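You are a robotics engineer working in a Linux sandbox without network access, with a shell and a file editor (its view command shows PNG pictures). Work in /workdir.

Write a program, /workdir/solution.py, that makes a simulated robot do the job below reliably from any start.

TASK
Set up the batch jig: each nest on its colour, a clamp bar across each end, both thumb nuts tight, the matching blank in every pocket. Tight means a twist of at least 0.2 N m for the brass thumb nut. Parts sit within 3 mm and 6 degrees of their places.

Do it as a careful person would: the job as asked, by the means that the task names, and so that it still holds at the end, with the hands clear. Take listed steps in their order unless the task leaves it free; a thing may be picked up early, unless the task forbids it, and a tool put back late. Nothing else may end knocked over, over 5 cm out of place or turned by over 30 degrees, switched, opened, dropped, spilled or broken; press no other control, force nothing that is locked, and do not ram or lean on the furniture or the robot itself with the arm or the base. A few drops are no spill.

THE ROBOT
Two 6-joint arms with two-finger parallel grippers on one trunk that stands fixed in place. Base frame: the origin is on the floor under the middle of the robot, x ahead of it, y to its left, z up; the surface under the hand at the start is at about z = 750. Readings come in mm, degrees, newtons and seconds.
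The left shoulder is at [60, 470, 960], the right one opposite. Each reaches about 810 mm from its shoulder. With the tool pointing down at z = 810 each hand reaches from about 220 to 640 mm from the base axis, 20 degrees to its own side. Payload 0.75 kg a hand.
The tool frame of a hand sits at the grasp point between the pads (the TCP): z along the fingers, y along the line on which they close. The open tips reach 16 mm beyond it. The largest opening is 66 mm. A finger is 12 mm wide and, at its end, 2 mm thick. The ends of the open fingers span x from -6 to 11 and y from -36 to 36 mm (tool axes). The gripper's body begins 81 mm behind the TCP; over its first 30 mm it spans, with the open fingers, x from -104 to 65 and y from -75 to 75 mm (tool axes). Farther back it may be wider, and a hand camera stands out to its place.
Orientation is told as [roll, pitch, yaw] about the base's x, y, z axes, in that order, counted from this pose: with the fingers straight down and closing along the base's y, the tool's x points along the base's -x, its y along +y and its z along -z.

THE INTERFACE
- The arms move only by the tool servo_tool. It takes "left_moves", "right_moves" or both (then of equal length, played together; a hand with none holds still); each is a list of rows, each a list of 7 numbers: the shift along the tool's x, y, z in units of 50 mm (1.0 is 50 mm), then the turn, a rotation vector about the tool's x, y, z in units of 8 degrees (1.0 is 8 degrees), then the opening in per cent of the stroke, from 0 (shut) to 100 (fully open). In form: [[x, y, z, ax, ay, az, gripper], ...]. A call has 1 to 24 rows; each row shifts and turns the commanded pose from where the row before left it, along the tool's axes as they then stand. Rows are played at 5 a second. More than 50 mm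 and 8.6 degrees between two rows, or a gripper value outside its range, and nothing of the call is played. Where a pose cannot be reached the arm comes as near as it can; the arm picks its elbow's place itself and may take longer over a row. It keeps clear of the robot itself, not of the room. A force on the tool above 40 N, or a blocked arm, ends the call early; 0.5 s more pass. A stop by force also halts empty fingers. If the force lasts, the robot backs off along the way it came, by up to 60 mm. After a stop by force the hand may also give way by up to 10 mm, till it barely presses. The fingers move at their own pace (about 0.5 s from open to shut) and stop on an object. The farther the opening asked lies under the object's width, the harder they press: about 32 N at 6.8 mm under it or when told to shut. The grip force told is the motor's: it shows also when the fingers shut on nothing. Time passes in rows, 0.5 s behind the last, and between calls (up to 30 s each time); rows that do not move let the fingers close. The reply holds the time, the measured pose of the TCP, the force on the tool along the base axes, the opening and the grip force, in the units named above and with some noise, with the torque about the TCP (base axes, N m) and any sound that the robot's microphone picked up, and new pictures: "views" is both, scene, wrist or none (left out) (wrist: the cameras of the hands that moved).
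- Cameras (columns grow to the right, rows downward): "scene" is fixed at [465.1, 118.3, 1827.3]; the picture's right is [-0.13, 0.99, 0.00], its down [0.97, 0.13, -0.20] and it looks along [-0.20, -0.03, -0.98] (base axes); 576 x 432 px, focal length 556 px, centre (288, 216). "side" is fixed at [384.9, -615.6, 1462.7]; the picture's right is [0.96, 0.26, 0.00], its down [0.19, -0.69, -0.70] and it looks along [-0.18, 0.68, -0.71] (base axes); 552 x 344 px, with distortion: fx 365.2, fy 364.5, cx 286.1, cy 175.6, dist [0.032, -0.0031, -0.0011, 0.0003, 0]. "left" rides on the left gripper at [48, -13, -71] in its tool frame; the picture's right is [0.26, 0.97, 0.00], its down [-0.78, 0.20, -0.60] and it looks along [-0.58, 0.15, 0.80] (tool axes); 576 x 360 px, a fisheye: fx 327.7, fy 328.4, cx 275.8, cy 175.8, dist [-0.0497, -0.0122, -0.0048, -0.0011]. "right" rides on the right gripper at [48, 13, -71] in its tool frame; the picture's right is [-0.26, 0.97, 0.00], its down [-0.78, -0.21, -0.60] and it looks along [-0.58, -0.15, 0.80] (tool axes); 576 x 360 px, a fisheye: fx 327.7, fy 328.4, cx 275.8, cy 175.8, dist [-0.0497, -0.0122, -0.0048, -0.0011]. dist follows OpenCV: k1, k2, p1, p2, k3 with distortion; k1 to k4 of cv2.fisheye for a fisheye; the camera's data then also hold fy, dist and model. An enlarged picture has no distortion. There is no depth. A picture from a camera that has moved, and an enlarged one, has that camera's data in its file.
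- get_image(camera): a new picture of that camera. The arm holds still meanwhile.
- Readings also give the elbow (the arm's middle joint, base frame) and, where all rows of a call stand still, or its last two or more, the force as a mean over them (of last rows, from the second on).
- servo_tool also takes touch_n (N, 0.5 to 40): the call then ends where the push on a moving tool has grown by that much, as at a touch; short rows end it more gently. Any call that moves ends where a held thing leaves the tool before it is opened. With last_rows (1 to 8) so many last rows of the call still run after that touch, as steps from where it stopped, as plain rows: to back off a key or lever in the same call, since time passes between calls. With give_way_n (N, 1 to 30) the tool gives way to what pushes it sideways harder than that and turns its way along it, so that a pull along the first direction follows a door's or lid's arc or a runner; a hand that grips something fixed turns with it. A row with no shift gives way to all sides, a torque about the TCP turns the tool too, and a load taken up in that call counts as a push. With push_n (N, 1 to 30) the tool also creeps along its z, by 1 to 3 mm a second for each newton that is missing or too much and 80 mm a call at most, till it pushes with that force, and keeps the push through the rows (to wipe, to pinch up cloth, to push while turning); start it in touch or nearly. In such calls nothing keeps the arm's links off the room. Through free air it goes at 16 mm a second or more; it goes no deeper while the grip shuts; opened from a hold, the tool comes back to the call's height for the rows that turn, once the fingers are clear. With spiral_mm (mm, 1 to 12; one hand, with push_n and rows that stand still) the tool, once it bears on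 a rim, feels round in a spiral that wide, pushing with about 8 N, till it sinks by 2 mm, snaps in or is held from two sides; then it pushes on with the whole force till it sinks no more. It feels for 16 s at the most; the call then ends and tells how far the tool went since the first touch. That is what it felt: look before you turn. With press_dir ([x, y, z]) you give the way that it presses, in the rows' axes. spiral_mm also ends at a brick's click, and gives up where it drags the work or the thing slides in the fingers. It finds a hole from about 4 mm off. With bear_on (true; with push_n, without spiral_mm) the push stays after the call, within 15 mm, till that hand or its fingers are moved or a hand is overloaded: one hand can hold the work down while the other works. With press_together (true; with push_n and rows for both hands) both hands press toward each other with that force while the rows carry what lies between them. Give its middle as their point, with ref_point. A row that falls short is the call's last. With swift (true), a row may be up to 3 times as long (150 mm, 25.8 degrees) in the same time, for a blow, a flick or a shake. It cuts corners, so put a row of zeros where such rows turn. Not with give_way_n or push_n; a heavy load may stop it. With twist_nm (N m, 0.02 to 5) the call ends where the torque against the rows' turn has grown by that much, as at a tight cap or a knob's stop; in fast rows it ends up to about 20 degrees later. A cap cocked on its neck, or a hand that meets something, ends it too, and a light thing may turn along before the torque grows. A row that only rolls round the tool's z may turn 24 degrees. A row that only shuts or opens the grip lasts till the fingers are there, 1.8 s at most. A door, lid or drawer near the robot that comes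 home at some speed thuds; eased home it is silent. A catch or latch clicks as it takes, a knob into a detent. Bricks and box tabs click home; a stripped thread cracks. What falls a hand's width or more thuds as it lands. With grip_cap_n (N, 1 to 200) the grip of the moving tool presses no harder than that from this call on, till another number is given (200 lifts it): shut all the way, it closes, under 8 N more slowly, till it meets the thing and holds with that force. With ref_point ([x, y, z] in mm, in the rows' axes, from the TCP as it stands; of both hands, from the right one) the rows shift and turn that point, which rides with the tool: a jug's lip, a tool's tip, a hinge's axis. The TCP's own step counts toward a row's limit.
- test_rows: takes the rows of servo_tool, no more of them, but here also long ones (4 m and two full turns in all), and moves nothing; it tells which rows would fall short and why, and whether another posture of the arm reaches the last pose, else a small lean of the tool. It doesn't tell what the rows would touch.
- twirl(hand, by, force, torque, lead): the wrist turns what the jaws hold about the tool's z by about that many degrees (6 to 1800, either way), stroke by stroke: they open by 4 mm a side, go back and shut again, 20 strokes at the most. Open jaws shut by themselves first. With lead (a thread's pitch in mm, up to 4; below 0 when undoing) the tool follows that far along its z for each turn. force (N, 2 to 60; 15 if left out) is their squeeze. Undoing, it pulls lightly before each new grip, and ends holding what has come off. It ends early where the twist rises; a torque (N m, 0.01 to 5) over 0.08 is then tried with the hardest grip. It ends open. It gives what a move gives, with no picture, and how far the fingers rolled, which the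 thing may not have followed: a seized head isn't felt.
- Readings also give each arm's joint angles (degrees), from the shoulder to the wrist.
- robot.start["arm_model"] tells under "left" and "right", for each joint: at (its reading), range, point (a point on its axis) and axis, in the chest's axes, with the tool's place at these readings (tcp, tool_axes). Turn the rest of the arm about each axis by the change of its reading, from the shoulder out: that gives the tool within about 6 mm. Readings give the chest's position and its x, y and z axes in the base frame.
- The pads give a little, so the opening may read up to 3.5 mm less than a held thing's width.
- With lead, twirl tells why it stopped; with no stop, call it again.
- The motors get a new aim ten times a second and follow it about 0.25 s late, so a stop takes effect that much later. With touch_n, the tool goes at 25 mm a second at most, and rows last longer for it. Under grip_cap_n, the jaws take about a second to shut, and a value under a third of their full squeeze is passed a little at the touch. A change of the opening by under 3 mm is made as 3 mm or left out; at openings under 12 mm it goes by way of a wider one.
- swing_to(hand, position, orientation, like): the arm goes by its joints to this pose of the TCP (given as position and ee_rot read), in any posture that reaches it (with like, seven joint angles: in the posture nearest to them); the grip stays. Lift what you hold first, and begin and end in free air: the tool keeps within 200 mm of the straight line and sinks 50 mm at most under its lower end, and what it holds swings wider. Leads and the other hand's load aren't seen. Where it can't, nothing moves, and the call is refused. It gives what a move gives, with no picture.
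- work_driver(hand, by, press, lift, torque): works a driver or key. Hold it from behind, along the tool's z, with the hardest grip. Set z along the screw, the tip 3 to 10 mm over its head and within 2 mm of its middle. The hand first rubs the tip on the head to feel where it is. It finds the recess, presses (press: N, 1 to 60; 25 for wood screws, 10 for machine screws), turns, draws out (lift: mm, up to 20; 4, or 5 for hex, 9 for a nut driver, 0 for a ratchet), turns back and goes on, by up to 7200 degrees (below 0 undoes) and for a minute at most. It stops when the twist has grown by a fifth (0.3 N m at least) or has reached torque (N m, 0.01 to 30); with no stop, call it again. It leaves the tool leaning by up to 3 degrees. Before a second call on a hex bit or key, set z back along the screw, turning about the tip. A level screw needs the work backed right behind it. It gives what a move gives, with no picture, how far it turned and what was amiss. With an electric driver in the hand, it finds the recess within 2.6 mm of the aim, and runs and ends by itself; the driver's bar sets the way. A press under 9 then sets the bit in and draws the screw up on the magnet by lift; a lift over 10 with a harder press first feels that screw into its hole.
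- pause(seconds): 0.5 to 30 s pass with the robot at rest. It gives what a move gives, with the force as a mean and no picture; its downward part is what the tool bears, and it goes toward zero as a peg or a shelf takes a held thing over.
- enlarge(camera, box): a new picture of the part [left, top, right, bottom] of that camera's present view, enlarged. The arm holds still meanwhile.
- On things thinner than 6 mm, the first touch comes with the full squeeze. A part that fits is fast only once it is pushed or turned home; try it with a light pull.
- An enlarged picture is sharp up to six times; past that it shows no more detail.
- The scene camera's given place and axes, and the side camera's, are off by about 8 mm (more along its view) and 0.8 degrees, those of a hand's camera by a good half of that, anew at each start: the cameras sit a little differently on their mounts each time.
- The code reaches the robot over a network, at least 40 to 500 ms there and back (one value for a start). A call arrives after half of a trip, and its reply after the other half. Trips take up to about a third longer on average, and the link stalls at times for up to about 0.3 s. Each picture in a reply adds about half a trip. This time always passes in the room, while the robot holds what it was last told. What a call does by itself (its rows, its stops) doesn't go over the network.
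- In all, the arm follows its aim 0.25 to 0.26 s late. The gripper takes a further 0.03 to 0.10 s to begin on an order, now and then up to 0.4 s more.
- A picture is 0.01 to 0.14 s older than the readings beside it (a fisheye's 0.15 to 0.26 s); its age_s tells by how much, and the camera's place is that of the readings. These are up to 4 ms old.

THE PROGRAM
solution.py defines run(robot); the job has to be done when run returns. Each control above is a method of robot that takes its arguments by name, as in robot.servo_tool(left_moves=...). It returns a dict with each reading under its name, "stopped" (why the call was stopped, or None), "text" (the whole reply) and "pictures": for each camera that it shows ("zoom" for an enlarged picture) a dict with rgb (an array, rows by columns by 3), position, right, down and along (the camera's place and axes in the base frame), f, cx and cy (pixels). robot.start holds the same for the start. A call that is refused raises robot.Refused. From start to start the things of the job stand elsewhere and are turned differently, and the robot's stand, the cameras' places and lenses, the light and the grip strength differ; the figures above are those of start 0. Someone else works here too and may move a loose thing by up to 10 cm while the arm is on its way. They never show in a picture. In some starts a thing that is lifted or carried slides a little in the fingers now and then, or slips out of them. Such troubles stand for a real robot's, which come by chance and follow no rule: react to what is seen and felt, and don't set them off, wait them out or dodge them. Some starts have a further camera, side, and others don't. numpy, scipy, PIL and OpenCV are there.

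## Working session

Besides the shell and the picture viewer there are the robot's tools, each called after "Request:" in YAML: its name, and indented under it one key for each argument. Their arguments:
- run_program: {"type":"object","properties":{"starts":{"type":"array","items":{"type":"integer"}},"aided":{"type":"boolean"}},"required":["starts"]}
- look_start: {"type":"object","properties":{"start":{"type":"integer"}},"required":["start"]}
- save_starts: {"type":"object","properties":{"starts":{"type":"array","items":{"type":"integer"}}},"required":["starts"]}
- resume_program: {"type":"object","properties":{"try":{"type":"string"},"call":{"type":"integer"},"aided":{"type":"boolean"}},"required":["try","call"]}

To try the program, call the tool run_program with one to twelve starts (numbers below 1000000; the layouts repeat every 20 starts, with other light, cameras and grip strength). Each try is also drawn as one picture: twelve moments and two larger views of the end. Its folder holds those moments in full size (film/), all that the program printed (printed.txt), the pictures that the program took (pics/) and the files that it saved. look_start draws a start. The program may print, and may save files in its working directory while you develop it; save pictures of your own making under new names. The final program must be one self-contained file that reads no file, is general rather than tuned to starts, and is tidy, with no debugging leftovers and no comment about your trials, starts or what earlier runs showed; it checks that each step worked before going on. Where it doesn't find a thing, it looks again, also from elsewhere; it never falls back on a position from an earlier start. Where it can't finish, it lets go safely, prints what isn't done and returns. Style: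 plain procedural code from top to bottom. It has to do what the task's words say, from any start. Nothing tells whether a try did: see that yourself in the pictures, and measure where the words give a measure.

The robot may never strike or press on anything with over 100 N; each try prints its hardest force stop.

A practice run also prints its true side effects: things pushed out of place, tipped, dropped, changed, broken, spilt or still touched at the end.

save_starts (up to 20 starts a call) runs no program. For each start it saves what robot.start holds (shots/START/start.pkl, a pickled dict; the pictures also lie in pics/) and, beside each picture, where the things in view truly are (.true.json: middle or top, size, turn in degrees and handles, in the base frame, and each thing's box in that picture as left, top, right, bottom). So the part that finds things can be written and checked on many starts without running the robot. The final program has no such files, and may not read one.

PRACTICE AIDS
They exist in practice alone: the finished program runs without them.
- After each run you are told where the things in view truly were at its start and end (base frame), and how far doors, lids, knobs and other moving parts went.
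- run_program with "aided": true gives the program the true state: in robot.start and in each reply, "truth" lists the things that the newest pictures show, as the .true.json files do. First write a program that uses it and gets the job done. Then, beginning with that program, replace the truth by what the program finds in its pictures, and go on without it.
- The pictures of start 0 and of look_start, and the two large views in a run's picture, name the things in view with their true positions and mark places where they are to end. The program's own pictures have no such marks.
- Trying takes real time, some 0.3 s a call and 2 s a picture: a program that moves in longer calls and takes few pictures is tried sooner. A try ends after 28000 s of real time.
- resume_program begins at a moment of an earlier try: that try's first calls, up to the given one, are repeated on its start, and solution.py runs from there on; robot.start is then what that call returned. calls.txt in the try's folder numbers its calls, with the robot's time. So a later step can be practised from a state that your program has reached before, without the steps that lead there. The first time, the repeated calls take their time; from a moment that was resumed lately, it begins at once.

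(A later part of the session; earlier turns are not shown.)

```bash
cd /workdir; cat src/g_plan.py
```

```text
# ---------------------------------------------------------------- choosing arm and grip

HOVER = 42.0
LEANS = (0, 8, -8, 16, -16, 23, -23, 29, -29, 35, 40)
STEEP = (45, -45, 90, -90, 135, -135, 180, 270, -270)       # for fallen parts; 270: by their ends
SPARE = 14.0    # how much wider than a part the fingers open
# A hand that is canted sideways tips the part into line as it shuts; a part that is turned
# over with the hand eased off its lean tips the rest of the way as it is set down.
CANTS = [shift(z=2) @ turn('x', angle) for angle in (10, -10)]
EASES = [shift(z=12) @ turn('y', angle) @ shift(z=-12) for angle in (10, -10)]


def grip_pose(name, style, lean, offset):
    """The tool's pose in the frame of a part that it grips, leaning about the closing line.
    A part is taken by its sides; a fallen nest also by the web between two pockets, and a long part
    that stands on edge by its faces. A nut is taken on the tool's axis, the rest in the middle
    of the pads. A hexagon that lies on a flat can only be taken across its corners."""
    if style == 'web':
        return shift(offset) @ turn('z', 90) @ grip_pose(name, 'sides', lean, 0)
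    if style == 'faces':
        return inv(KINDS[name].rests[1]) @ shift(z=KINDS[name].width - 8) @ grip_pose(name, 'sides', lean, offset)
    if lean in STEEP:
        height, roll = (KINDS[name].height / 2, 90) if abs(lean) > 180 else (12.5 + 2 * np.cos(np.radians(lean)), 0)
        return (turn('z', 30 * (name == 'hexagon')) @ shift(z=height) @ turn('y', -lean) @ DOWN
                @ turn('z', roll) @ shift(-PAD, 0, -10.5))
    height = KINDS[name].pinch + 5 * abs(np.sin(np.radians(lean))) + 2 * np.cos(np.radians(lean))
    return (shift(offset if lean >= 0 else -offset, 0, height) @ turn('y', -lean) @ DOWN
            @ shift(0 if name == 'nut' else -PAD, 0, -14))


def grip_keys(name, leans=LEANS, style='sides'):
    offsets = (-23.5, 23.5) if style == 'web' else KINDS[name].offsets
    return [(style, lean, offset) for lean in leans for offset in offsets if style == 'sides' or abs(lean) < 25]


def strain(q):
    """How awkward a posture is: a stretched arm, a straight or a twisted wrist."""
    return ((max(0, 42 - q[2]) / 20) ** 2 + (max(0, q[1] - 60) / 4) ** 2 + (max(0, 40 - abs(q[4])) / 18) ** 2
            + (q[3] / 110) ** 2 + 0.5 * (q[4] < 0) + (q[5] / 450) ** 2 + (max(0, abs(q[5]) - 150) / 15) ** 2)


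def stances(world, name, pose, keys, opening, without, lift=0.0, skews=(), spare=0):
    """For each arm and grip, the best way to have the hand on a part that lies at this pose,
    or within spare of it; skews: how the hand may be off the grip, if it has to. A part that
    is held by its faces is put down half tipped over, and falls flat."""
    maps = [height_map(world, margin, without) for margin in (spare + 2 * (world.doubt < 1), 6, 12)]
    table, edge = {}, shift(y=-KINDS[name].width / 2)
    for arm, (style, lean, offset) in itertools.product(world.arms, keys):
        if norm(shoulder(arm.side)[:2] - pose[:2, 3]) > 645 + 3.5 * abs(lean) + abs(offset):
            continue
        key, grip, options = (arm.name, style, lean, offset), grip_pose(name, style, lean, offset), []
        width = {'web': 22, 'faces': 10}.get(style, KINDS[name].width)
        points, takes = hand_points(width + opening), [grip] + [skew @ grip for skew in skews]
        if style == 'faces' and tilt(pose) < 45:
            takes = [edge @ turn('x', 48) @ inv(edge) @ grip]
        for way, take in itertools.product(alike(name, pose), takes):
            tool = shift(z=lift) @ way @ take
            if tool[2, 2] < -0.6 and abs(tool[2, 1]) < (0.7 if style == 'faces' else 0.45):
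                cost = 20 * tool[2, 1] ** 2 + 0.3 * (take is not grip) + 0.5 * (style == 'web')
                options += [(cost + strain(q) + world.doubt * world.dice.random(), way, take, tool, q)
                            for q in postures(arm, tool)
                            if q[1] < 66 - spare / 2 and q[2] > 22 + spare and abs(q[4]) > 14 + spare]
        for cost, way, take, tool, q in sorted(options, key=lambda option: option[0]):
            if key in table and table[key].cost < cost:
                break
            hand = apply(tool, points)
            high = [h for h in postures(arm, shift(z=HOVER + 18 + 5 * spare) @ tool) if abs(h - q).max() < 45]
            if high and headroom(maps[0], hand) > 0 and (room := off_stand(arm, q, points)) > spare:
                cost += 1.5 * (room < 5) + sum(p for p, m in zip((1.0, 0.3), maps[1:]) if headroom(m, hand) < 0)
                if key not in table or cost < table[key].cost:
                    table[key] = Record(arm=arm, key=key, lean=lean, offset=offset, cost=cost, pose=way, grip=grip,
                                        take=take, joints=q, width=width, gap=width + opening)
    return table


def release_height(world, seat):
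    """A nest next to a seated one is let go above it, and slides down its pins."""
    beside = [s for s in world.seats if s.part and 'nest' in s.name and apart(s.pose, seat.pose) < 50]
    return 10.5 if 'nest' in seat.name and beside else seat.entry - 0.5 if seat.name == 'nut' else 0.0


def seat_stances(world, seat):
    strays = [part for part in world.parts if part.name == seat.name and part.astray]
    return stances(world, seat.name, world.jig.pose @ seat.pose, grip_keys(seat.name), 5, strays,
                   release_height(world, seat))


def part_stances(world, part, pose=None):
    """Stances for a part at another pose, or where it lies; if it is hemmed in, with a narrower opening."""
    name, tipped_over = part.name, part.astray and tilt(part.pose) > 45
    keys, skews = grip_keys(name), CANTS if pose is None and (part.astray or part.pose[0, 3] < STAND_EDGE + 90) else ()
    if tipped_over and name in LONG:
        keys = grip_keys(name, style='faces')
    elif tipped_over:
        keys, skews = grip_keys(name, STEEP), [*skews, *EASES]
    if 'nest' in name and (part.astray or world.doubt):
        keys += grip_keys(name, style='web')
    if pose is not None:
        return stances(world, name, pose, keys, SPARE, [part], skews=skews, spare=3)
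    return (stances(world, name, part.pose, keys, SPARE, [part], skews=skews)
            or stances(world, name, part.pose, keys, 5, [part], skews=skews))


def best_move(start, end, care):
    """The cheapest grip that serves at both ends; care weighs the end."""
    moves = [Record(cost=start[key].cost + care * (there.cost + min(abs(there.lean) / 32, 1.3) ** 2
                                                   + (there.offset / 36) ** 2), start=start[key], end=there)
             for key, there in end.items() if key in start]
    return min(moves, key=lambda move: move.cost, default=Record(cost=np.inf))


def stretch(name, pose):
    """How far the wrist that is worse off has to reach for a part; a hand leans along a long one."""
    leans = (-120, 120) if name in LONG else (0,)
    return max(min(norm((shoulder(side) - apply(pose, np.array([lean, 0, 0])))[:2]) for lean in leans)
               for side in (1, -1))


def free_spots(world, part, count, rest=np.eye(4), beyond=0):
    """Bare places among the job's things, or where such a part lay; those that both arms reach best
    come first. A part on its side may roll, and is kept away from the table's near edge."""
    heights, (low, high), rolls = height_map(world, 12, [part]), world.bounds, 45 < tilt(rest) < 135
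    points, spots = outline_points(bodies(part.name, shift(z=0.5) @ rest)), []
    symmetry, low = (360, low + [30, 0]) if rolls else (KINDS[part.name].symmetry, low)
    angles = range(0, symmetry or 1, 45 if symmetry in (90, 360) else 15 if symmetry == 180 else 30)
    places = [(shift(x, y, TABLE) @ turn('z', angle), angle) for angle in angles
              for x in np.arange(low[0], high[0], 12) for y in np.arange(low[1], high[1], 12)]
    places += [(pose, None) for name, pose in world.vacated if name == part.name and name in LONG]
    for pose, angle in sorted(places, key=lambda place: stretch(part.name, place[0])):
        body = apply(pose, points)
        if ((angle is None or (body[:, :2] > low).all() and (body[:, :2] < high).all())
                and headroom(heights, body) > 0 and stretch(part.name, pose) > beyond
                and all(a != angle or apart(other, pose) > 35 for other, a in spots)):
            spots.append((pose, angle))
            if len(spots) == count:
                break
    return [pose @ rest for pose, _ in spots]


def route(world, part, start, ends, rest=np.eye(4)):
    """The first move of a part on its way to one of the ends, which are (seat, stances):
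    straight there, or to a spot on the table from which another grip takes it on."""
    best = min((Record(move=best_move(start, end, 2), part=part, seat=seat) for seat, end in ends),
               key=lambda step: step.move.cost)
    best.cost = best.move.cost
    if best.cost > 3 + 3 * part.astray:
        for spot in free_spots(world, part, 48 if part.astray or KINDS[part.name].height < 20 else 20, rest):
            between = part_stances(world, part, spot)
            first = best_move(start, between, 0.5)
            cost = 2.5 + first.cost + min(best_move(between, end, 2).cost for _, end in ends)
            if cost < best.cost and norm(to_six(inv(part.pose) @ nearest_alike(part.name, spot, part.pose))) > 12:
                best = Record(cost=cost, move=first, part=part, seat=None)
    return best


def route_to_table(world, part, beyond=0, goal=0):
    """The first move toward lying on a bare place; goal counts the ways to lie, from upright on."""
    rests = KINDS[part.name].rests[goal:goal + 1 + (part.astray and part.name not in LONG)]
    ends = [(None, part_stances(world, part, spot)) for spot in free_spots(world, part, 24, rests[0], beyond)]
    return route(world, part, part_stances(world, part), ends or [(None, {})], rests[-1])


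def possible_steps(world, seats):
    """Moves in the order in which they are preferred: to stand a fallen part up again, to fill
    the hardest seat, and to make room where parts pass from one arm to the other."""
    loose = [part for part in world.parts if not part.seat]
    yield from (route_to_table(world, part) for part in loose if part.astray)
    yield from (route_to_table(world, part, goal=1) for part in loose if part.name == 'nut' and tilt(part.pose) > 135)
    ends = sorted(((seat, seat_stances(world, seat)) for seat in seats),
                  key=lambda end: -best_move(end[1], end[1], 2).cost)
    for seat, end in ends:
        options = [(part, part_stances(world, part)) for part in loose
                   if part.name == seat.name and tilt(part.pose) < 45 and end]
        for part, start in sorted(options, key=lambda option: best_move(option[1], end, 2).cost):
            yield route(world, part, start, [(seat, end)])
    if any(world.doubt > 1 or part_stances(world, part) for part in loose if part.name in [s.name for s in seats]):
        yield from (route_to_table(world, part, 700) for part in sorted(loose, key=lambda p: stretch(p.name, p.pose))
                    if stretch(part.name, part.pose) < 660)


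def plan(world, seats):
    for step in possible_steps(world, seats):
        if step.cost < np.inf:
            return step
    world.misled += [part.pose for part in world.parts if part.astray]
    raise Trouble('no %s can be found and brought to its place' % seats[0].name)
```

```bash
cd /workdir; cat src/f_survey.py
```

```text
# ---------------------------------------------------------------- finding the things

SURE = 0.62     # the score from which a sighting needs no second look


def make_seats():
    """Every place on the jig, in the order of the job; entry: how high its way in begins."""
    seats = [(0 if y else 1, colour + ' nest', shift(0, y, PLATE), STUD - PLATE - 3 * bool(y))
             for colour, y in ROWS.items()]
    for x in (-PIN, PIN):
        seats += [(2, 'bar', shift(x, 0, PLATE + 10) @ turn('z', 90), STUD - PLATE - 10),
                  (3, 'nut', shift(x, 0, PLATE + 20), STUD - PLATE - 20)]
    seats += [(4, name, shift(x, ROWS[colour], PLATE), 10) for name, colour in BLANKS.items() for x in POCKETS]
    return [Record(stage=stage, name=name, pose=pose, entry=entry, part=None, done=False)
            for stage, name, pose, entry in sorted(seats, key=lambda seat: seat[0])]


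def scene_view(robot):
    """The fixed camera's picture, with the table pieced together from enlargements."""
    whole = robot.get_image(camera='scene')['pictures']['scene']
    size = np.array(whole['rgb'].shape[1::-1])
    table = layer(np.array(list(itertools.product(range(170, 700, 10), range(-650, 651, 10)))), TABLE)
    pixels = project(make_view(whole), table)
    low, high, tile = np.maximum(pixels.min(0), 0), np.minimum(pixels.max(0), size), size / 3
    rgb = cv2.resize(whole['rgb'], None, fx=3, fy=3, interpolation=cv2.INTER_CUBIC)
    for corner in itertools.product(*(np.linspace(a, b - t, int(np.ceil((b - a) / t)))
                                      for a, b, t in zip(low, high, tile))):
        if ((pixels > corner) & (pixels < corner + tile)).all(1).sum() > 20:
            box = np.r_[corner, corner + tile].tolist()
            zoom = robot.enlarge(camera='scene', box=box)['pictures']['zoom']
            k = 3 * whole['f'] / zoom['f']
            offset = [3 * whole[c] - 0.5 - k * (zoom[c] - 0.5) for c in ('cx', 'cy')]
            cv2.warpAffine(zoom['rgb'], np.c_[k * np.eye(2), offset], rgb.shape[1::-1], rgb,
                           borderMode=cv2.BORDER_TRANSPARENT)
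    return make_view(dict(whole, rgb=rgb, fy=3 * whole['f'], **{c: 3 * whole[c] for c in ('f', 'cx', 'cy')}))


def move_jig(world, pose):
    for thing in [p for p in world.parts if p.seat]:
        thing.pose = pose @ inv(world.jig.pose) @ thing.pose
    world.jig.pose = pose


def survey_jig(world, view):
    """Find the jig; its size in the picture also tells how high the camera truly is."""
    if any(part.seat for part in world.parts):
        old = world.jig.pose
        starts = sweep(view, 'jig', TABLE, old[:2, 3] - 120, old[:2, 3] + 120,
                       heading(old) + np.arange(-45, 46, 2.5), 2, 8)
        best = max((fit(view, [(s @ inv(old) @ p, b) for p, b in assembly(world)], s, (5, 5, 0.5, 0.2, 0.2, 3))
                    for s in [level(old, TABLE)] + starts), key=lambda f: f.share)
        move_jig(world, level(best.pose, TABLE))
    else:
        best = sightings(view, 'jig', (200, -400), (700, 400), 4)[0]
        if best.score < 0.4:
            raise Trouble('the jig is not in sight')
        world.jig = Record(name='jig', pose=level(best.pose, TABLE))
    sized = fit(view, assembly(world), world.jig.pose, (5, 5, 15, 0.2, 0.2, 1))
    view.pose[:3, 3] += (world.jig.pose - sized.pose)[:3, 3]


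def table_sightings(world, view, wanted, low, high, count=40):
    """Sightings of parts that stand on the table; the long ones are found first."""
    long = [name for name in wanted if name in LONG]
    found = [f for name in sorted(set(long)) for f in sightings(view, name, low, high, 5, [world.jig])
             if not any(encloses(world.jig, point, -4) for point in outline_points(bodies(name, f.pose))[::4])]
    taken = [world.jig] + choose(found, long, 0.5)
    return found + [f for name in sorted(set(wanted) - set(long))
                    for f in sightings(view, name, low, high, count, taken)]


def seat_sighting(view, seat, pose, screens):
    """A part in or over its seat, which is at this pose; lie is its pose in the seat's frame."""
    play = (1, 1, 1.5, 1, 1, 1.5)
    best = max((judge(view, seat.name, pose @ shift(z=z), play, screens) for z in np.linspace(0, seat.entry, 3)),
               key=lambda f: f.score)
    best = slide_along(view, best, play, screens)
    best.lie = inv(pose) @ best.pose
    high, askew = {'nut': (12, 5.5), 'seal': (9, 9)}.get(seat.name, (6.5 if seat.name in BLANKS else 3, 5.5))
    if -5 < best.lie[2, 3] < high and norm(best.lie[:2, 3]) < 2.7 and tilt(best.lie) < askew:
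        best.seat = seat
    return best


def explained(world, view, name, pose):
    """Whether the line of sight through this pose meets a known part of the same colour."""
    foot = cast(view.pose[:3, 3], middle(name, pose), TABLE)
    return hidden(view, foot[None], [body for part in world.parts for body in bodies(part.name, part.pose)
                                     if KINDS[part.name].paint[0][0] == KINDS[name].paint[0][0]])[0]


def come_to_rest(view, seen, props, screens):
    """Put a sighting flat on the table, unless it is propped up by the things of this height map."""
    def overlaps(pose, share):
        points = share * outline_points(bodies(seen.name, pose)) + (1 - share) * middle(seen.name, pose)
        return headroom(props, layer(points[:, :2], TABLE + 1)) < 0

    flat = judge(view, seen.name, settled(seen.name, seen.pose, view.pose[:3, 3]), (3, 3, 0.7, 0.2, 0.2, 5), screens)
    if seen.name in LONG:
        return seen if seen.score > flat.score + 0.15 or overlaps(flat.pose, 0.85) else flat
    raised = outline_points(bodies(seen.name, seen.pose))[:, 2].min() > TABLE - 4
    return seen if raised and overlaps(seen.pose, 1) and seen.score > flat.score + 0.05 else flat


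def long_strays(world, view, name, low, high):
    """The likeliest sighting, if any, of a nest or a bar that may have fallen."""
    screens, exact, wide = assembly(world), height_map(world, 0), height_map(world, 10)
    tinted = keep_only(view, has_colour(view.rgb, KINDS[name].paint[0][0]) > 0.5)
    found = [slide_along(view, judge(view, name, pose, [5] * 6, screens), [5] * 6, screens)
             for rest in KINDS[name].rests for z in (TABLE + 4, TABLE + 24)
             for pose in sweep(tinted, name, z, low, high, np.arange(0, 180, 2.5), 2, 10, rest)]
    for keep, count in ((8, 12), (3, 40), (1, 20)):
        found = [f for f in found if f.score > 0.6 * f.share and not explained(world, view, name, f.pose)
                 and headroom(exact, middle(name, f.pose)[None]) > -25
                 and headroom(wide, outline_points(bodies(name, f.pose))) < 15]
        found = [jiggle(view, f, screens, world.dice, count) for f in sorted(found, key=lambda f: -f.evidence)[:keep]]
    return [come_to_rest(view, f, exact, screens) for f in found]


def small_strays(world, view, name, low, high):
    """Sightings of a nut or a blank that may have fallen."""
    screens, taken, levels = assembly(world), [world.jig] + world.parts, TABLE + np.array([0, 14, 26, 38])
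    exact, wide = height_map(world, 0), height_map(world, 20)
    found = [f for z in levels for f in sightings(view, name, low, high, 3, taken, z, [5] * 6, screens)]
    spots = np.array(list(itertools.product(*(np.arange(a + 22, b + 22, 45) for a, b in zip(low, high)), levels)))
    fallen = [f for spot in spots if headroom(wide, spot[None]) < 8
              for rest in KINDS[name].rests[1:] for f in slant_sweep(view, name, rest, spot, 23)
              if headroom(exact, middle(name, f.pose)[None]) > 0 and not explained(world, view, name, f.pose)]
    found += [judge(view, name, f.pose, [5] * 6, screens) for f in sorted(fallen, key=lambda f: -f.score)[:20]]
    found = [come_to_rest(view, f, exact, screens) for f in found if f.score > 0.3]
    core = 0.75 * KINDS[name].solids[0].corners + 0.25 * middle(name, np.eye(4))
    return [f for f in found for points in [apply(f.pose, core)]
            if headroom(exact, points) > -8 and headroom(wide, points) < 18
            and (points[:, 0].mean() < far_edge(world) or points[:, 2].min() < TABLE + 11)]


def stray_sightings(world, view, name, low, high):
    """Sightings of a part that may lie any way up, on the table, on the jig or in a seat."""
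    found = [f for f in (long_strays if name in LONG else small_strays)(world, view, name, low, high)
             if not explained(world, view, name, f.pose)]
    for seat in world.seats:
        pose = world.jig.pose @ seat.pose
        if seat.name == name and not seat.part and (low < pose[:2, 3]).all() and (pose[:2, 3] < high).all():
            found.append(seat_sighting(view, seat, pose, assembly(world)))
            found[-1].score += 0.03
    return found


def look_closer(world, spot, missing):
    """What a hand's camera sees round a spot on the table. It sees better than the fixed one."""
    for arm in sorted(world.arms, key=lambda arm: norm(shoulder(arm.side) - spot)):
        for q in viewing_postures(world, arm, spot, 1):
            park_arms(world, but=arm)
            if not arm.held:
                set_gap(arm, 70)
            travel(world, arm, q, 45)
            view = past_hand(arm, hand_view(arm))
            low, high = spot[:2] - 90, np.minimum(spot[:2] + 90, [far_edge(world) + 25, np.inf])
            found = table_sightings(world, view, missing, low, high, 10)
            for name in sorted(set(missing) & world.handled):
                found += stray_sightings(world, view, name, low, high)
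            for f in found:
                shown = in_sight(view, project(view, outline_points(bodies(f.name, f.pose)))).mean()
                f.score += 0.1 if shown > 0.75 or f.name in LONG else -0.2
            return found
    return []


def take_seat(world, part, seat):
    part.pose = world.jig.pose @ seat.pose @ shift(z=seat.entry if seat.name == 'nut' else 0)
    part.seat, seat.part, seat.done = seat, part, seat.name not in ('nut', 'seal')
    part.astray, world.doubt = False, 0


def is_astray(pose):
    return tilt(pose) > 7 or pose[2, 3] > TABLE + 7


def list_parts(world, known, chosen):
    """Make the chosen sightings the loose parts, and stretch the job's bounds round them."""
    world.parts = list(known)
    for f in chosen:
        astray = is_astray(f.pose)
        world.parts.append(Record(name=f.name, pose=f.pose if astray else level(f.pose, TABLE),
                                  seat=None, astray=astray))
    if not world.handled:
        sure = [world.jig] + [f for f in chosen if f.score > SURE]
        corners = outline_points([body for thing in sure for body in bodies(thing.name, thing.pose)])
        world.bounds = corners[:, :2].min(0) + 3, corners[:, :2].max(0) - 3
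        world.overhang = max(min(sorted(map(far_side, sure))[-3:]) - far_side(world.jig) - 8, 0)


def lacking(wanted, found):
    sure = [f.name for f in choose(found, wanted, SURE)]
    return [name for name in wanted if wanted.count(name) > sure.count(name)]


def spots_to_search(world, traces, doubtful):
    """Where a part was last, where one may have been seen, and then all of the job's ground."""
    (_, right), (_, left) = world.bounds
    grid = [np.array([far_edge(world) - back, y, TABLE])
            for y in np.arange(right - 30, left + 90, 120) for back in (50, 175)]
    start = (traces + [world.jig.pose[:3, 3]])[0]
    return [s for s in traces + doubtful + sorted(grid, key=lambda s: norm(s - start))
            if right - 160 < s[1] < left + 160]


def survey(world):
    """Find the jig and the loose parts anew; look for the doubtful ones from close by."""
    park_arms(world)
    view = scene_view(world.robot)
    survey_jig(world, view)
    wanted, held = [seat.name for seat in world.seats if not seat.part], [a.held for a in world.arms if a.held]
    for part in held:
        wanted.remove(part.name)
        part.pose = shift(z=TABLE)
    known = [part for part in world.parts if part.seat] + held
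    before = [part for part in world.parts if not any(part is other for other in known)]
    low, high = np.array([170, -650]), np.array([far_edge(world) + 25, 650])
    found = table_sightings(world, view, wanted, low, high)
    world.first_view = world.first_view or view
    for name in sorted(world.handled & set(LONG) & set(lacking(wanted, found))):
        list_parts(world, known, choose(found, wanted, SURE))
        changed = keep_only(view, norm(view.rgb - world.first_view.rgb, axis=2) > 22)
        found += stray_sightings(world, changed, name, low, high)
    for f in found:
        if any(apart(f.pose, pose) < 25 for pose in world.misled):
            f.score = min(f.score, SURE)
    list_parts(world, known, choose(found, wanted, 0.3))
    for arm in world.arms:
        if not arm.calibrated:
            calibrate(world, arm)
    looked = []
    while missing := lacking(wanted, found):
        sure = choose(found, wanted, SURE)
        traces = [np.r_[p.pose[:2, 3], TABLE] for p in before if p.name in missing
                  and not any(f.name == p.name and apart(f.pose, p.pose) < 15 for f in sure)]
        doubtful = [f.pose[:3, 3] for f in choose(found, wanted, 0.3)
                    if f.score <= SURE and (f.name in LONG or tilt(f.pose) < 7)]
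        spot = next((s for s in spots_to_search(world, traces, doubtful)
                     if all(norm((s - t)[:2]) > 45 for t in looked)), None)
        if spot is None:
            break
        looked.append(spot)
        list_parts(world, known, sure)
        found = [f for f in found if f.score > SURE or norm((f.pose[:3, 3] - spot)[:2]) > 45]
        found += look_closer(world, spot, missing)
    chosen = choose(found, wanted, 0.52)
    list_parts(world, known, chosen)
    for f, part in zip(chosen, world.parts[len(known):]):
        if f.seat:
            take_seat(world, part, f.seat)
```

```bash
cd /workdir; cat src/i_seat.py src/j_job.py
```

```text
# ---------------------------------------------------------------- seating

def sight_jig(world, view):
    seen = find_jig(world, view, 0)
    if seen.share < 0.6:
        seen = max(seen, find_jig(world, view, 20), key=lambda f: f.share)
    if seen.share < 0.45:
        raise Trouble('the jig is not where it was')
    move_jig(world, seen.pose)


def seat_pose(world, view, seat):
    """Where the seat is by this picture. A pocket goes with its nest, which has some play."""
    sight_jig(world, view)
    pose = world.jig.pose @ seat.pose
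    if seat.name not in BLANKS:
        return pose
    nest = next(s for s in world.seats if 'nest' in s.name and abs(s.pose[1, 3] - seat.pose[1, 3]) < 1)
    drawn = world.jig.pose @ nest.pose
    seen = fit(view, bodies(nest.name, drawn), drawn, (0.6, 0.6, 0.3, 0.1, 0.1, 0.4), assembly(world, nest.part), 2)
    return seen.pose @ inv(drawn) @ pose


def aim(world, arm, seat, like):
    """The tool's pose that has the held part in its seat, by a new picture."""
    view = hand_view(arm)
    measure_hold(world, arm, view)
    return nearest_alike(seat.name, seat_pose(world, past_hand(arm, view), seat), like) @ inv(arm.hold)


def sideways(arm, tool):
    """How far the held part's corners are from lying straight over their places."""
    corners = KINDS[arm.held.name].solids[0].corners
    foot = corners[corners[:, 2] <= corners[:, 2].min()]
    return norm((apply(tool_pose(arm) @ arm.hold, foot) - apply(tool @ arm.hold, foot))[:, :2], axis=1).max()


def line_up(world, arm, seat, like, nudge):
    """Bring the held part to just over its way in; gives the tool's pose in the seat."""
    tolerance, over = 0.7 if seat.name in BLANKS else 1.0, 8 if seat.name == 'nut' else 4.5
    tool = aim(world, arm, seat, like) @ nudge
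    for attempt in range(4):
        if tool_pose(arm)[2, 3] < tool[2, 3] + seat.entry + 2:
            rise(arm, 12)
        approach(arm, shift(z=seat.entry + over) @ tool, 1.5 * tolerance)
        tool = aim(world, arm, seat, like) @ nudge
        if sideways(arm, tool) < tolerance * (1 + 0.3 * attempt):
            break
    return tool


def look_in_seat(world, arm, seat, part):
    view = past_hand(arm, hand_view(arm))
    seen = seat_sighting(view, seat, seat_pose(world, view, seat), assembly(world, part))
    if seen.score < 0.4 or not seen.seat:
        raise Trouble('the %s does not sit in its place' % part.name)
    return seen


def feel_for_pocket(arm, tool):
    """Rub a blank that has caught on the rim round till it sinks; gives the tool's new goal."""
    play_rows(arm, [[0.0] * 7] * 3, push_n=4, spiral_mm=3, press_dir=(-tool_pose(arm)[2, :3]).tolist())
    return shift(*(tool_pose(arm) - tool)[:2, 3]) @ tool


def slide_home(arm, seat, tool, rest):
    """Lower the part step by step; tells whether it got down without catching."""
    steps = np.arange(seat.entry - 4, rest, -4 if seat.name in BLANKS else -8)
    return all(lower(arm, shift(z=z) @ tool) < 2.7 for z in steps) and lower(arm, shift(z=rest - 1.5) @ tool) < 5.2


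def twist_home(arm):
    """A seal sits tight in its pocket: press it down while it is turned to and fro."""
    up = tool_pose(arm)[2, :3]
    rows = [[0, 0, 0, *(way * up / 2).tolist(), 0] for way in (1, 1, -1, -1, -1, -1, 1, 1) * 2]
    play_rows(arm, rows, push_n=14, press_dir=(-up).tolist(), ref_point=middle('seal', arm.hold).tolist())


def push_in(arm, seat, tool):
    """Bring a blank down its pocket; gives how high over the bottom it stays."""
    if not slide_home(arm, seat, tool, 0) and lower(arm, shift(z=2) @ tool) > 4.5:
        tool = feel_for_pocket(arm, tool)
        lower(arm, shift(z=2) @ tool)
    if seat.name == 'seal' and tool_pose(arm)[2, 3] < tool[2, 3] + 8.5:
        twist_home(arm)
    return lower(arm, shift(z=-1.5) @ shift(*(tool_pose(arm) - tool)[:2, 3]) @ tool) - 1.5


def rolled(arm, q, roll):
    """The posture with the last joint at this angle, counted in the sense that tightens."""
    return np.r_[q[:5], roll * arm.side]


def start_nut(arm, seat, tool, lean):
    """Set the nut on the tip of its stud, turn it a little and try it with a light pull. Tells whether
    the thread has caught; it is then turned on, the less the more the hand leans."""
    lower(arm, shift(z=seat.entry + 2) @ tool)
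    if lower(arm, shift(z=seat.entry - 3.5) @ tool) < 1:
        lower(arm, shift(z=seat.entry - 6.5) @ tool)
    roll = arm.aim[5] * arm.side
    swing(arm, rolled(arm, arm.aim, min(roll + 10, 171)))
    before = tool_pose(arm)[2, 3]
    rise(arm, 5)
    if tool_pose(arm)[2, 3] > before + 1.5:
        return False
    swing(arm, rolled(arm, arm.joints + arm.sag, min(roll + 45 - 0.7 * abs(lean), 171)))
    return True


def insert(world, stance, seat):
    """Put the held part in its seat; a nut is started on the tip of its stud."""
    arm, part, rest = stance.arm, stance.arm.held, release_height(world, seat)
    travel(world, arm, raised(arm, stance.joints, HOVER + seat.entry - rest - 6))
    for x, y in ((0, 0), (0, 0), (0.6, 0.3), (-0.6, -0.3)):
        tool = line_up(world, arm, seat, stance.pose, shift(x, y))
        if part.name == 'nut':
            entered = start_nut(arm, seat, tool, stance.lean)
        elif part.name in BLANKS:
            high = push_in(arm, seat, tool)
            entered = high < (7 if part.name == 'seal' else 5)
        else:
            entered = slide_home(arm, seat, tool, rest)
        if entered:
            break
        rise(arm, seat.entry + 10 + tool[2, 3] - tool_pose(arm)[2, 3])
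    else:
        raise Trouble('the %s does not go into its place' % part.name)
    let_go(arm, 6)
    seen = look_in_seat(world, arm, seat, part)
    take_seat(world, part, seat)
    if part.name == 'seal':
        seat.done = high < 1.2 and sits_flat(seen)


def sits_flat(seen):
    return seen.lie[2, 3] < 4.5 and tilt(seen.lie) < 2.8


def hover_over(world, seat, opening, leans):
    """Bring the hand that has to lean least over a part on the jig; gives its stance."""
    options = stances(world, seat.name, seat.part.pose, grip_keys(seat.name, leans), opening, [seat.part])
    if not options:
        raise Trouble('no hand reaches the %s on the jig' % seat.name)
    stance = min(options.values(), key=lambda option: option.cost + abs(option.lean) / 4)
    park_arms(world, but=stance.arm)
    set_gap(stance.arm, stance.gap)
    travel(world, stance.arm, raised(stance.arm, stance.joints, HOVER))
    return stance


def press_seal(world, seat):
    """Take a seal that may stand high or askew in its pocket anew, and twist it home."""
    stance = hover_over(world, seat, 9, LEANS)
    arm = stance.arm
    seen = look_in_seat(world, arm, seat, seat.part)
    for _ in range(3):
        pocket = nearest_alike('seal', seen.pose @ inv(seen.lie), stance.pose)
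        tool = shift(z=max(seen.lie[2, 3], 0) + 1) @ pocket @ stance.grip
        approach(arm, shift(z=16) @ tool, 1.3)
        if lower(arm, tool) > 4:
            raise Trouble('something is in the way of the fingers at the seal')
        set_gap(arm, 0)
        arm.hold = inv(stance.grip)
        twist_home(arm)
        set_gap(arm, stance.gap)
        rise(arm, HOVER)
        seen = look_in_seat(world, arm, seat, seat.part)
        if sits_flat(seen):
            break
    if seen.lie[2, 3] > 6 or tilt(seen.lie) > 5.5:
        raise Trouble('the seal does not go home')
    seat.done = True


# ---------------------------------------------------------------- tightening

PITCH = 1.25
TIGHT = 0.3    # N m as read, which includes the friction of the wrist


def free_rolls(world, stance, nut):
    """The longest stretch through which the hand can roll on the nut."""
    arm, heights = stance.arm, height_map(world, 3, [nut])
    points, runs = hand_points(KINDS['nut'].width + SPARE), [[]]
    for roll in range(-160, 161, 10):
        tool = shift(z=-7) @ tool_pose(arm, rolled(arm, stance.joints, roll))
        if abs(tool[2, 1]) < 0.2 and headroom(heights, apply(tool, points)) > 0:
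            runs[-1].append(roll)
        else:
            runs.append([])
    longest = max(runs, key=len)
    if len(longest) < 4:
        raise Trouble('there is no room to turn the nut')
    return longest[0], longest[-1]


def take_nut(arm, goal, roll):
    """Open, roll back, come onto the nut again if the hand has strayed, and shut."""
    set_gap(arm, KINDS['nut'].width + SPARE)
    swing(arm, rolled(arm, arm.joints + arm.sag, roll))
    if norm((tool_pose(arm) - tool_pose(arm, goal))[:3, 3] * [1, 1, 0.7]) > 1.8:
        approach(arm, tool_pose(arm, rolled(arm, goal, roll)))
        swing(arm, arm.joints + arm.sag)
    set_gap(arm, 0)
    if not grips(arm, KINDS['nut'].width):
        raise Trouble('the fingers missed the nut on its stud')


def twist(arm):
    return -arm.moment @ tool_pose(arm)[:3, 2]


def wrench(arm):
    """Turn on in small steps, till the twist is well over TIGHT or the pads slip; gives the hardest."""
    start, twists = arm.aim, [0.0]
    while (len(twists) < 12 and sum(t > TIGHT for t in twists) < 4 and max(twists) < 1.5 * TIGHT
           and grips(arm, KINDS['nut'].width)):
        swing(arm, rolled(arm, start, start[5] * arm.side + 3.5 * len(twists)))
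        twists.append(twist(arm))
    return max(twists)


def tighten(world, seat):
    """Run the nut down stroke by stroke, then twist it tight. A hand that has to lean to reach
    the nut rubs on it as it rolls, so more twist is needed to tell that the nut is down."""
    nut, stance = seat.part, hover_over(world, seat, SPARE, range(-21, 22, 3))
    arm, (first, last) = stance.arm, free_rolls(world, stance, nut)
    height = np.clip(look_in_seat(world, arm, seat, nut).lie[2, 3], 0, seat.entry)
    home = nearest_alike('nut', world.jig.pose @ seat.pose, stance.pose) @ stance.grip
    count, snug = int(np.ceil((last - first) / 13.4)), 0.15 + abs(stance.lean) / 150
    turned, twists = 0.0, [0.0]
    while twists[-1] < TIGHT and sum(t > 0.8 * TIGHT for t in twists) < 3:
        if turned > 10 * 360 or len(twists) > 12:
            raise Trouble('the nut does not get tight')
        goal = posture(arm, shift(z=max(height - PITCH * turned / 360, 0)) @ home, stance.joints)
        if twists[-1] < 0.15:
            take_nut(arm, goal, first)
            stopped = play_rows(arm, [[0, 0, 0, 0, 0, (last - first) / count / 8, 0]] * count, twist_nm=snug)
            turned += arm.joints[5] * arm.side - first
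            if not stopped and twist(arm) < snug + 0.05:
                continue
        take_nut(arm, goal, (first + last) / 2 - 15)
        twists.append(wrench(arm))
    set_gap(arm, KINDS['nut'].width + SPARE)
    rise(arm, HOVER)
    travel(world, arm, raised(arm, stance.joints, HOVER))
    if look_in_seat(world, arm, seat, nut).lie[2, 3] > 4.7:
        raise Trouble('the nut binds before it is down on the bar')
    nut.pose, seat.done = world.jig.pose @ seat.pose, True


# ---------------------------------------------------------------- the job

def work(world):
    """Fill the seats in their order."""
    while not all(seat.done for seat in world.seats):
        waiting = [seat for seat in world.seats if not seat.done]
        waiting = [seat for seat in waiting if seat.stage == waiting[0].stage]
        begun = [seat for seat in waiting if seat.part]
        if begun:
            (tighten if begun[0].name == 'nut' else press_seal)(world, begun[0])
            continue
        step = plan(world, waiting)
        world.moves += 1
        if world.moves > 70:
            raise Trouble('the parts do not get to their places')
        if not pick(world, step.part, step.move.start):
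            continue
        if step.seat:
            insert(world, step.move.end, step.seat)
        else:
            put_down(world, step.move.end)


def inspect(world):
    """Look the filled jig over from above; a blank that does not show has to be found again."""
    spot = world.jig.pose[:3, 3]
    arm = min(world.arms, key=lambda arm: norm(shoulder(arm.side) - spot))
    doubted = [seat for seat in world.seats if seat.name in BLANKS]
    park_arms(world, but=arm)
    set_gap(arm, 70)
    for q in viewing_postures(world, arm, spot, 3):
        travel(world, arm, q, 45)
        view = past_hand(arm, hand_view(arm))
        sight_jig(world, view)
        seen = [seat_sighting(view, seat, seat.part.pose, assembly(world, seat.part)) for seat in doubted]
        doubted = [seat for seat, f in zip(doubted, seen) if f.score < 0.4 or not f.seat]
        if not doubted:
            return
    for seat in doubted:
        seat.part.seat, seat.part, seat.done = None, None, False
    raise Trouble('the %s has left its pocket' % doubted[0].name)


def clear_hands(world):
    """Lift the hands away from whatever they were at, and note what has slipped from them."""
    for arm in world.arms:
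        command(arm, world.robot.pause, seconds=0.5)
        low = tool_pose(arm)[2, 3] < TABLE + 90
        if arm.held and arm.gap < 3:
            arm.held.pose, arm.held = tool_pose(arm) @ arm.hold, None
        elif low and not arm.held and arm.gap < 30:
            set_gap(arm, arm.gap + 8)
        if low:
            rise(arm, HOVER)


def empty_hands(world):
    for arm in world.arms:
        if arm.held:
            set_aside(world, arm)


def tidy_up(world, *steps):
    for step in steps:
        try:
            step(world)
        except Trouble as reason:
            print('While tidying up:', reason)


def finish(world):
    """Work through the job. After a setback the hands are freed and the table is looked over
    again, with more doubt and other choices each time that it comes at the same step."""
    setbacks = []
    while setbacks.count(sum(seat.done for seat in world.seats)) < 10 and len(setbacks) < 30:
        try:
            tidy_up(world, clear_hands, empty_hands, clear_hands)
            survey(world)
            empty_hands(world)
            work(world)
            inspect(world)
            break
        except Trouble as reason:
            print('Looking again:', reason)
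            setbacks.append(sum(seat.done for seat in world.seats))
            world.doubt = min(0.3 * setbacks.count(setbacks[-1]), 1.5)
    tidy_up(world, clear_hands, empty_hands, park_arms)
    undone = [seat.name for seat in world.seats if not seat.done]
    print('Not done: ' + ', '.join(undone) if undone else 'The jig is set up.')


def run(robot):
    world = Record(robot=robot, arms=[make_arm(robot, 'left', -1), make_arm(robot, 'right', 1)],
                   jig=None, parts=[], seats=make_seats(), first_view=None, bounds=None, overhang=0,
                   handled=set(), vacated=[], misled=[], moves=0, doubt=0, dice=np.random.default_rng(0))
    finish(world)
```

```bash
cd /workdir; cat src/h_handle.py; grep -n "def height_map" -A45 src/*.py | head -90; grep -n "def find_jig" -A22 src/*.py
```

```text
# ---------------------------------------------------------------- taking and putting down

def locate(world, arm, part):
    """Find a loose part under the hand; tells whether it still lies where it was thought to.
    A faint one, of the table's own colour, passes if nothing near it looks nearly as likely."""
    view, old, screens = past_hand(arm, hand_view(arm)), part.pose, assembly(world)
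    if part.astray:
        found = [judge(view, part.name, shift(x, y) @ old, [3] * 6, screens, 6)
                 for x, y in itertools.product((-5, 0, 5), repeat=2)]
        if part.name in LONG:
            found = [jiggle(view, max(found, key=lambda f: f.evidence), screens, world.dice, 80)]
        found = [come_to_rest(view, f, height_map(world, 0, [part]), screens) for f in found]
    else:
        others = [p for p in world.parts if p is not part and not p.seat]
        play = (3, 3, 1, 0.5, 0.5, 3) if part.name in LONG else (3, 3, 0.7, 0.15, 0.15, 3)
        found = [judge(view, part.name, f.pose @ rest, play) for rest in KINDS[part.name].rests[::2]
                 for f in sightings(view, part.name, old[:2, 3] - 20, old[:2, 3] + 20, 3, others)]
    best = max(found, key=lambda f: f.score, default=None)
    rival = max((f.score for f in found if apart(f.pose, best.pose) > 5), default=1)
    least = 0.42 if part.astray else 0.5 if part.name == 'nut' else np.clip(1.5 * rival, 0.3, 0.42)
    if not best or best.score < least:
        raise Trouble('the %s is not where it was' % part.name)
    part.pose, part.astray = nearest_alike(part.name, best.pose, old), is_astray(best.pose)
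    moved = to_six(inv(old) @ part.pose)
    return norm(moved[:3]) < 8 and norm(moved[3:]) < 10


def overlook(arm, grip):
    """The posture over a grip; a hand that has its camera underneath draws back to see the part."""
    over = raised(arm, grip, HOVER)
    pose = tool_pose(arm, over)
    back = postures(arm, pose @ shift(20, 0, -20)) if pose[2, 0] < -0.55 else []
    return next((q for q in back if abs(q - over).max() < 30 and off_stand(arm, q, hand_points(arm.gap)) > 3), over)


def grips(arm, width, astray=False):
    return (-8 if astray else -3) < arm.gap - width < 4.5


def pick(world, part, stance):
    """Lift a part; gives False, with the hand empty, if it has been moved."""
    arm = stance.arm
    park_arms(world, but=arm)
    set_gap(arm, stance.gap)
    part.pose = stance.pose
    world.misled.append(part.pose)
    travel(world, arm, overlook(arm, stance.joints))
    if not locate(world, arm, part):
        return False
    tool = part.pose @ stance.take
    depth = outline_points(bodies(part.name, part.pose))[:, 2].max() - apply(tool, hand_points(0))[:, 2].min()
    approach(arm, shift(z=min(depth + 4, 30)) @ tool, 1.3)
    if lower(arm, tool) > 3:
        raise Trouble('something is in the way of the fingers at the %s' % part.name)
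    world.handled.add(part.name)
    set_gap(arm, 0)
    if not grips(arm, stance.width, part.astray):
        set_gap(arm, stance.gap)
        raise Trouble('the fingers missed the %s' % part.name)
    miss = (inv(tool) @ tool_pose(arm))[:3, 3] * [1, 0, 1]
    world.misled.pop()
    if not part.astray:
        world.vacated.append((part.name, level(part.pose, TABLE)))
    arm.held, arm.origin = part, stance
    arm.hold = arm.taken = shift(*-miss) @ inv(stance.grip)
    rise(arm, HOVER)
    return True


def measure_hold(world, arm, view):
    """How the part sits in the fingers, unless something on the jig hides it. It has slid or swung
    between the pads only if that explains the picture clearly better than the way it was taken."""
    name, tool = arm.held.name, view.pose @ inv(arm.mount)
    if not grips(arm, arm.origin.width):
        raise Trouble('the %s has slipped' % name)
    if hidden(view, outline_points(bodies(name, tool @ arm.hold)), assembly(world)).mean() > 0.2:
        return

    def attempt(hold, play):
        return fit(view, bodies(name, tool @ hold), tool @ hold, play, fingers(tool, arm.gap))

    best = attempt(arm.taken, (1, 0.4, 1.5, 0.5, 0.5, 0.5))
    if best.share < 0.8:
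        slides = [attempt(shift(PAD + x, 0, 14 + z) @ turn('y', a) @ shift(-PAD, 0, -14) @ arm.taken,
                          (2, 0.5, 2, 0.7, 3, 0.7))
                  for x, z, a in itertools.product((-3, 3), (-3, 1, 5), (-7, 0, 7))]
        gains = [min(1, f.count / (best.count + 1)) * (f.share - 0.3) - (best.share - 0.3) for f in slides]
        if max(gains) > 0.15:
            best = slides[np.argmax(gains)]
            arm.taken = inv(tool) @ best.pose
    if best.share < 0.4:
        raise Trouble('the %s does not show in the fingers' % name)
    arm.hold = inv(tool) @ best.pose


def let_go(arm, spare):
    """Open, and leave the part where it is."""
    part = arm.held
    part.pose, arm.held = tool_pose(arm) @ arm.hold, None
    set_gap(arm, arm.gap + 1 + spare)
    rise(arm, HOVER)


def put_down(world, stance):
    """Set the held part on a bare place; the table straightens one that has swung in the fingers."""
    arm, part, tool = stance.arm, stance.arm.held, stance.pose @ stance.take
    travel(world, arm, raised(arm, stance.joints, HOVER))
    approach(arm, shift(z=12) @ tool, 3)
    for z in (3, -2, -5):
        if lower(arm, shift(z=z) @ tool) > 1.5:
            break
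    if tool_pose(arm)[2, 3] > tool[2, 3] + 11:
        raise Trouble('something lies where the %s was to go' % part.name)
    let_go(arm, SPARE - 4)
    part.astray = tilt(stance.pose) > 45
    part.pose = stance.pose if part.astray else level(part.pose, TABLE)


def set_aside(world, arm):
    """Get rid of the held part, so that it can be taken anew; failing a better spot, where it was."""
    name, key = arm.held.name, arm.origin.key
    options = (stances(world, name, spot, [key[1:]], SPARE, [arm.held]).get(key)
               for rest in KINDS[name].rests for spot in free_spots(world, arm.held, 40, rest))
    park_arms(world, but=arm)
    put_down(world, next(filter(None, options), arm.origin))


src/d_arms.py:192:def height_map(world, margin, without=()):
src/d_arms.py-193-    """How high the things on the table reach, each widened by margin. Whatever may stand behind the
src/d_arms.py-194-    job's things and well to their sides is counted as walls; in doubt they yield to a part left out."""
src/d_arms.py-195-    heights = np.full(MAP_CELLS, TABLE, np.float32)
src/d_arms.py-196-    edge = max([far_edge(world)] + [far_side(part) for part in without if part and world.doubt > 0.5])
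src/d_arms.py-197-    for behind, height in ((22, 25), (32, 45), (220, 300)):
src/d_arms.py-198-        heights[int((edge + behind + 10 * world.doubt - MAP_CORNER[0]) / MAP_CELL):] = TABLE + height
src/d_arms.py-199-    ys = MAP_CORNER[1] + MAP_CELL * np.arange(MAP_CELLS[1])
src/d_arms.py-200-    heights[:, (ys < world.bounds[0][1] - 200) | (ys > world.bounds[1][1] + 200)] = TABLE + 200
src/d_arms.py-201-    heights[:int((STAND_EDGE + max(arm.base[0] for arm in world.arms) - MAP_CORNER[0]) / MAP_CELL)] = STAND_TOP
src/d_arms.py-202-    tops = [apply(pose, body.corners) for thing in [world.jig] + world.parts
src/d_arms.py-203-            if not any(thing is other for other in without)
src/d_arms.py-204-            for pose, body in bodies(thing.name, thing.pose)]
src/d_arms.py-205-    for corners in sorted(tops, key=lambda c: c[:, 2].max()):
src/d_arms.py-206-        cells = np.round((corners[:, :2] - MAP_CORNER) / MAP_CELL).astype(np.int32)
src/d_arms.py-207-        cv2.fillConvexPoly(heights, cv2.convexHull(cells[:, ::-1].copy()), float(corners[:, 2].max()))
src/d_arms.py-208-    size = 2 * int(margin / MAP_CELL) + 1
src/d_arms.py-209-    return cv2.dilate(heights, cv2.getStructuringElement(cv2.MORPH_ELLIPSE, (size, size)))
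src/d_arms.py-210-
src/d_arms.py-211-
src/d_arms.py-212-def headroom(heights, points):
src/d_arms.py-213-    """How far the points could sink before they touch; below zero where they do."""
src/d_arms.py-214-    cells = np.round((points[:, :2] - MAP_CORNER) / MAP_CELL).astype(int)
src/d_arms.py-215-    return (points[:, 2] - heights[tuple(np.clip(cells, 0, np.array(MAP_CELLS) - 1).T)]).min()
src/d_arms.py-216-
src/d_arms.py-217-
src/d_arms.py-218-def off_stand(arm, q, points):
src/d_arms.py-219-    """How far the robot, which goes by its readings, takes the hand to be from its stand."""
src/d_arms.py-220-    x, _, z = apply(forward(arm.side, q), points).T
src/d_arms.py-221-    return np.maximum(x - STAND_EDGE, z - STAND_TOP).min()
src/d_arms.py-222-
src/d_arms.py-223-
src/d_arms.py-224-def level_way(arm, first, last):
src/d_arms.py-225-    """Postures, a small step apart, that take a part straight and level from one posture to
src/d_arms.py-226-    the other; none if the arm cannot follow that line."""
src/d_arms.py-227-    start, end = tool_pose(arm, first), tool_pose(arm, last)
src/d_arms.py-228-    for spin in heading(end @ inv(start)) + np.array([0, 360, -360]):
src/d_arms.py-229-        shares = np.linspace(0, 1, 2 + int(max(norm((end - start)[:3, 3]) / 24, abs(spin) / 7)))
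src/d_arms.py-230-        way = [first]
src/d_arms.py-231-        for share in shares[1:]:
src/d_arms.py-232-            pose = frame((turn('z', share * spin) @ start)[:3, :3], (start + share * (end - start))[:3, 3])
src/d_arms.py-233-            way += [q for q in postures(arm, pose) if abs(q - way[-1]).max() < 22][:1]
src/d_arms.py-234-        if len(way) == len(shares) and abs(way[-1] - last).max() < 30:
src/d_arms.py-235-            return way[1:]
src/d_arms.py-236-    return []
src/d_arms.py-237-
src/e_calibrate.py:76:def find_jig(world, view, reach):
src/e_calibrate.py-77-    """The jig in a hand picture; reach: how far it may be off."""
src/e_calibrate.py-78-    pose = world.jig.pose
src/e_calibrate.py-79-    starts, play, blur = [level(pose, TABLE)], (3, 3, 2, 0.6, 0.6, 1.5), 6
src/e_calibrate.py-80-    if reach > 5:
src/e_calibrate.py-81-        starts = sweep(view, 'jig', TABLE, pose[:2, 3] - reach, pose[:2, 3] + reach,
src/e_calibrate.py-82-                       heading(pose) + np.arange(-12, 13, 2), 3, 4)
src/e_calibrate.py-83-        play, blur = (15, 15, 12, 4, 4, 4), 12
src/e_calibrate.py-84-    found = [fit(view, [(s @ inv(pose) @ p, b) for p, b in assembly(world)], s, play, blur=blur) for s in starts]
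src/e_calibrate.py-85-    return max(found, key=lambda f: f.share * colour_match(view, 'jig', f.pose))
src/e_calibrate.py-86-
src/e_calibrate.py-87-
src/e_calibrate.py-88-def calibrate(world, arm):
src/e_calibrate.py-89-    """Look at the jig from several postures and learn how the readings differ from the truth."""
src/e_calibrate.py-90-    park_arms(world, but=arm)
src/e_calibrate.py-91-    set_gap(arm, 70)
src/e_calibrate.py-92-    shots = []
src/e_calibrate.py-93-    for q in viewing_postures(world, arm, world.jig.pose[:3, 3], 8):
src/e_calibrate.py-94-        travel(world, arm, q, 45)
src/e_calibrate.py-95-        shots.append((arm.joints, hand_view(arm)))
src/e_calibrate.py-96-    learn_arm(world, arm, shots)
src/e_calibrate.py-97-
src/e_calibrate.py-98-
```

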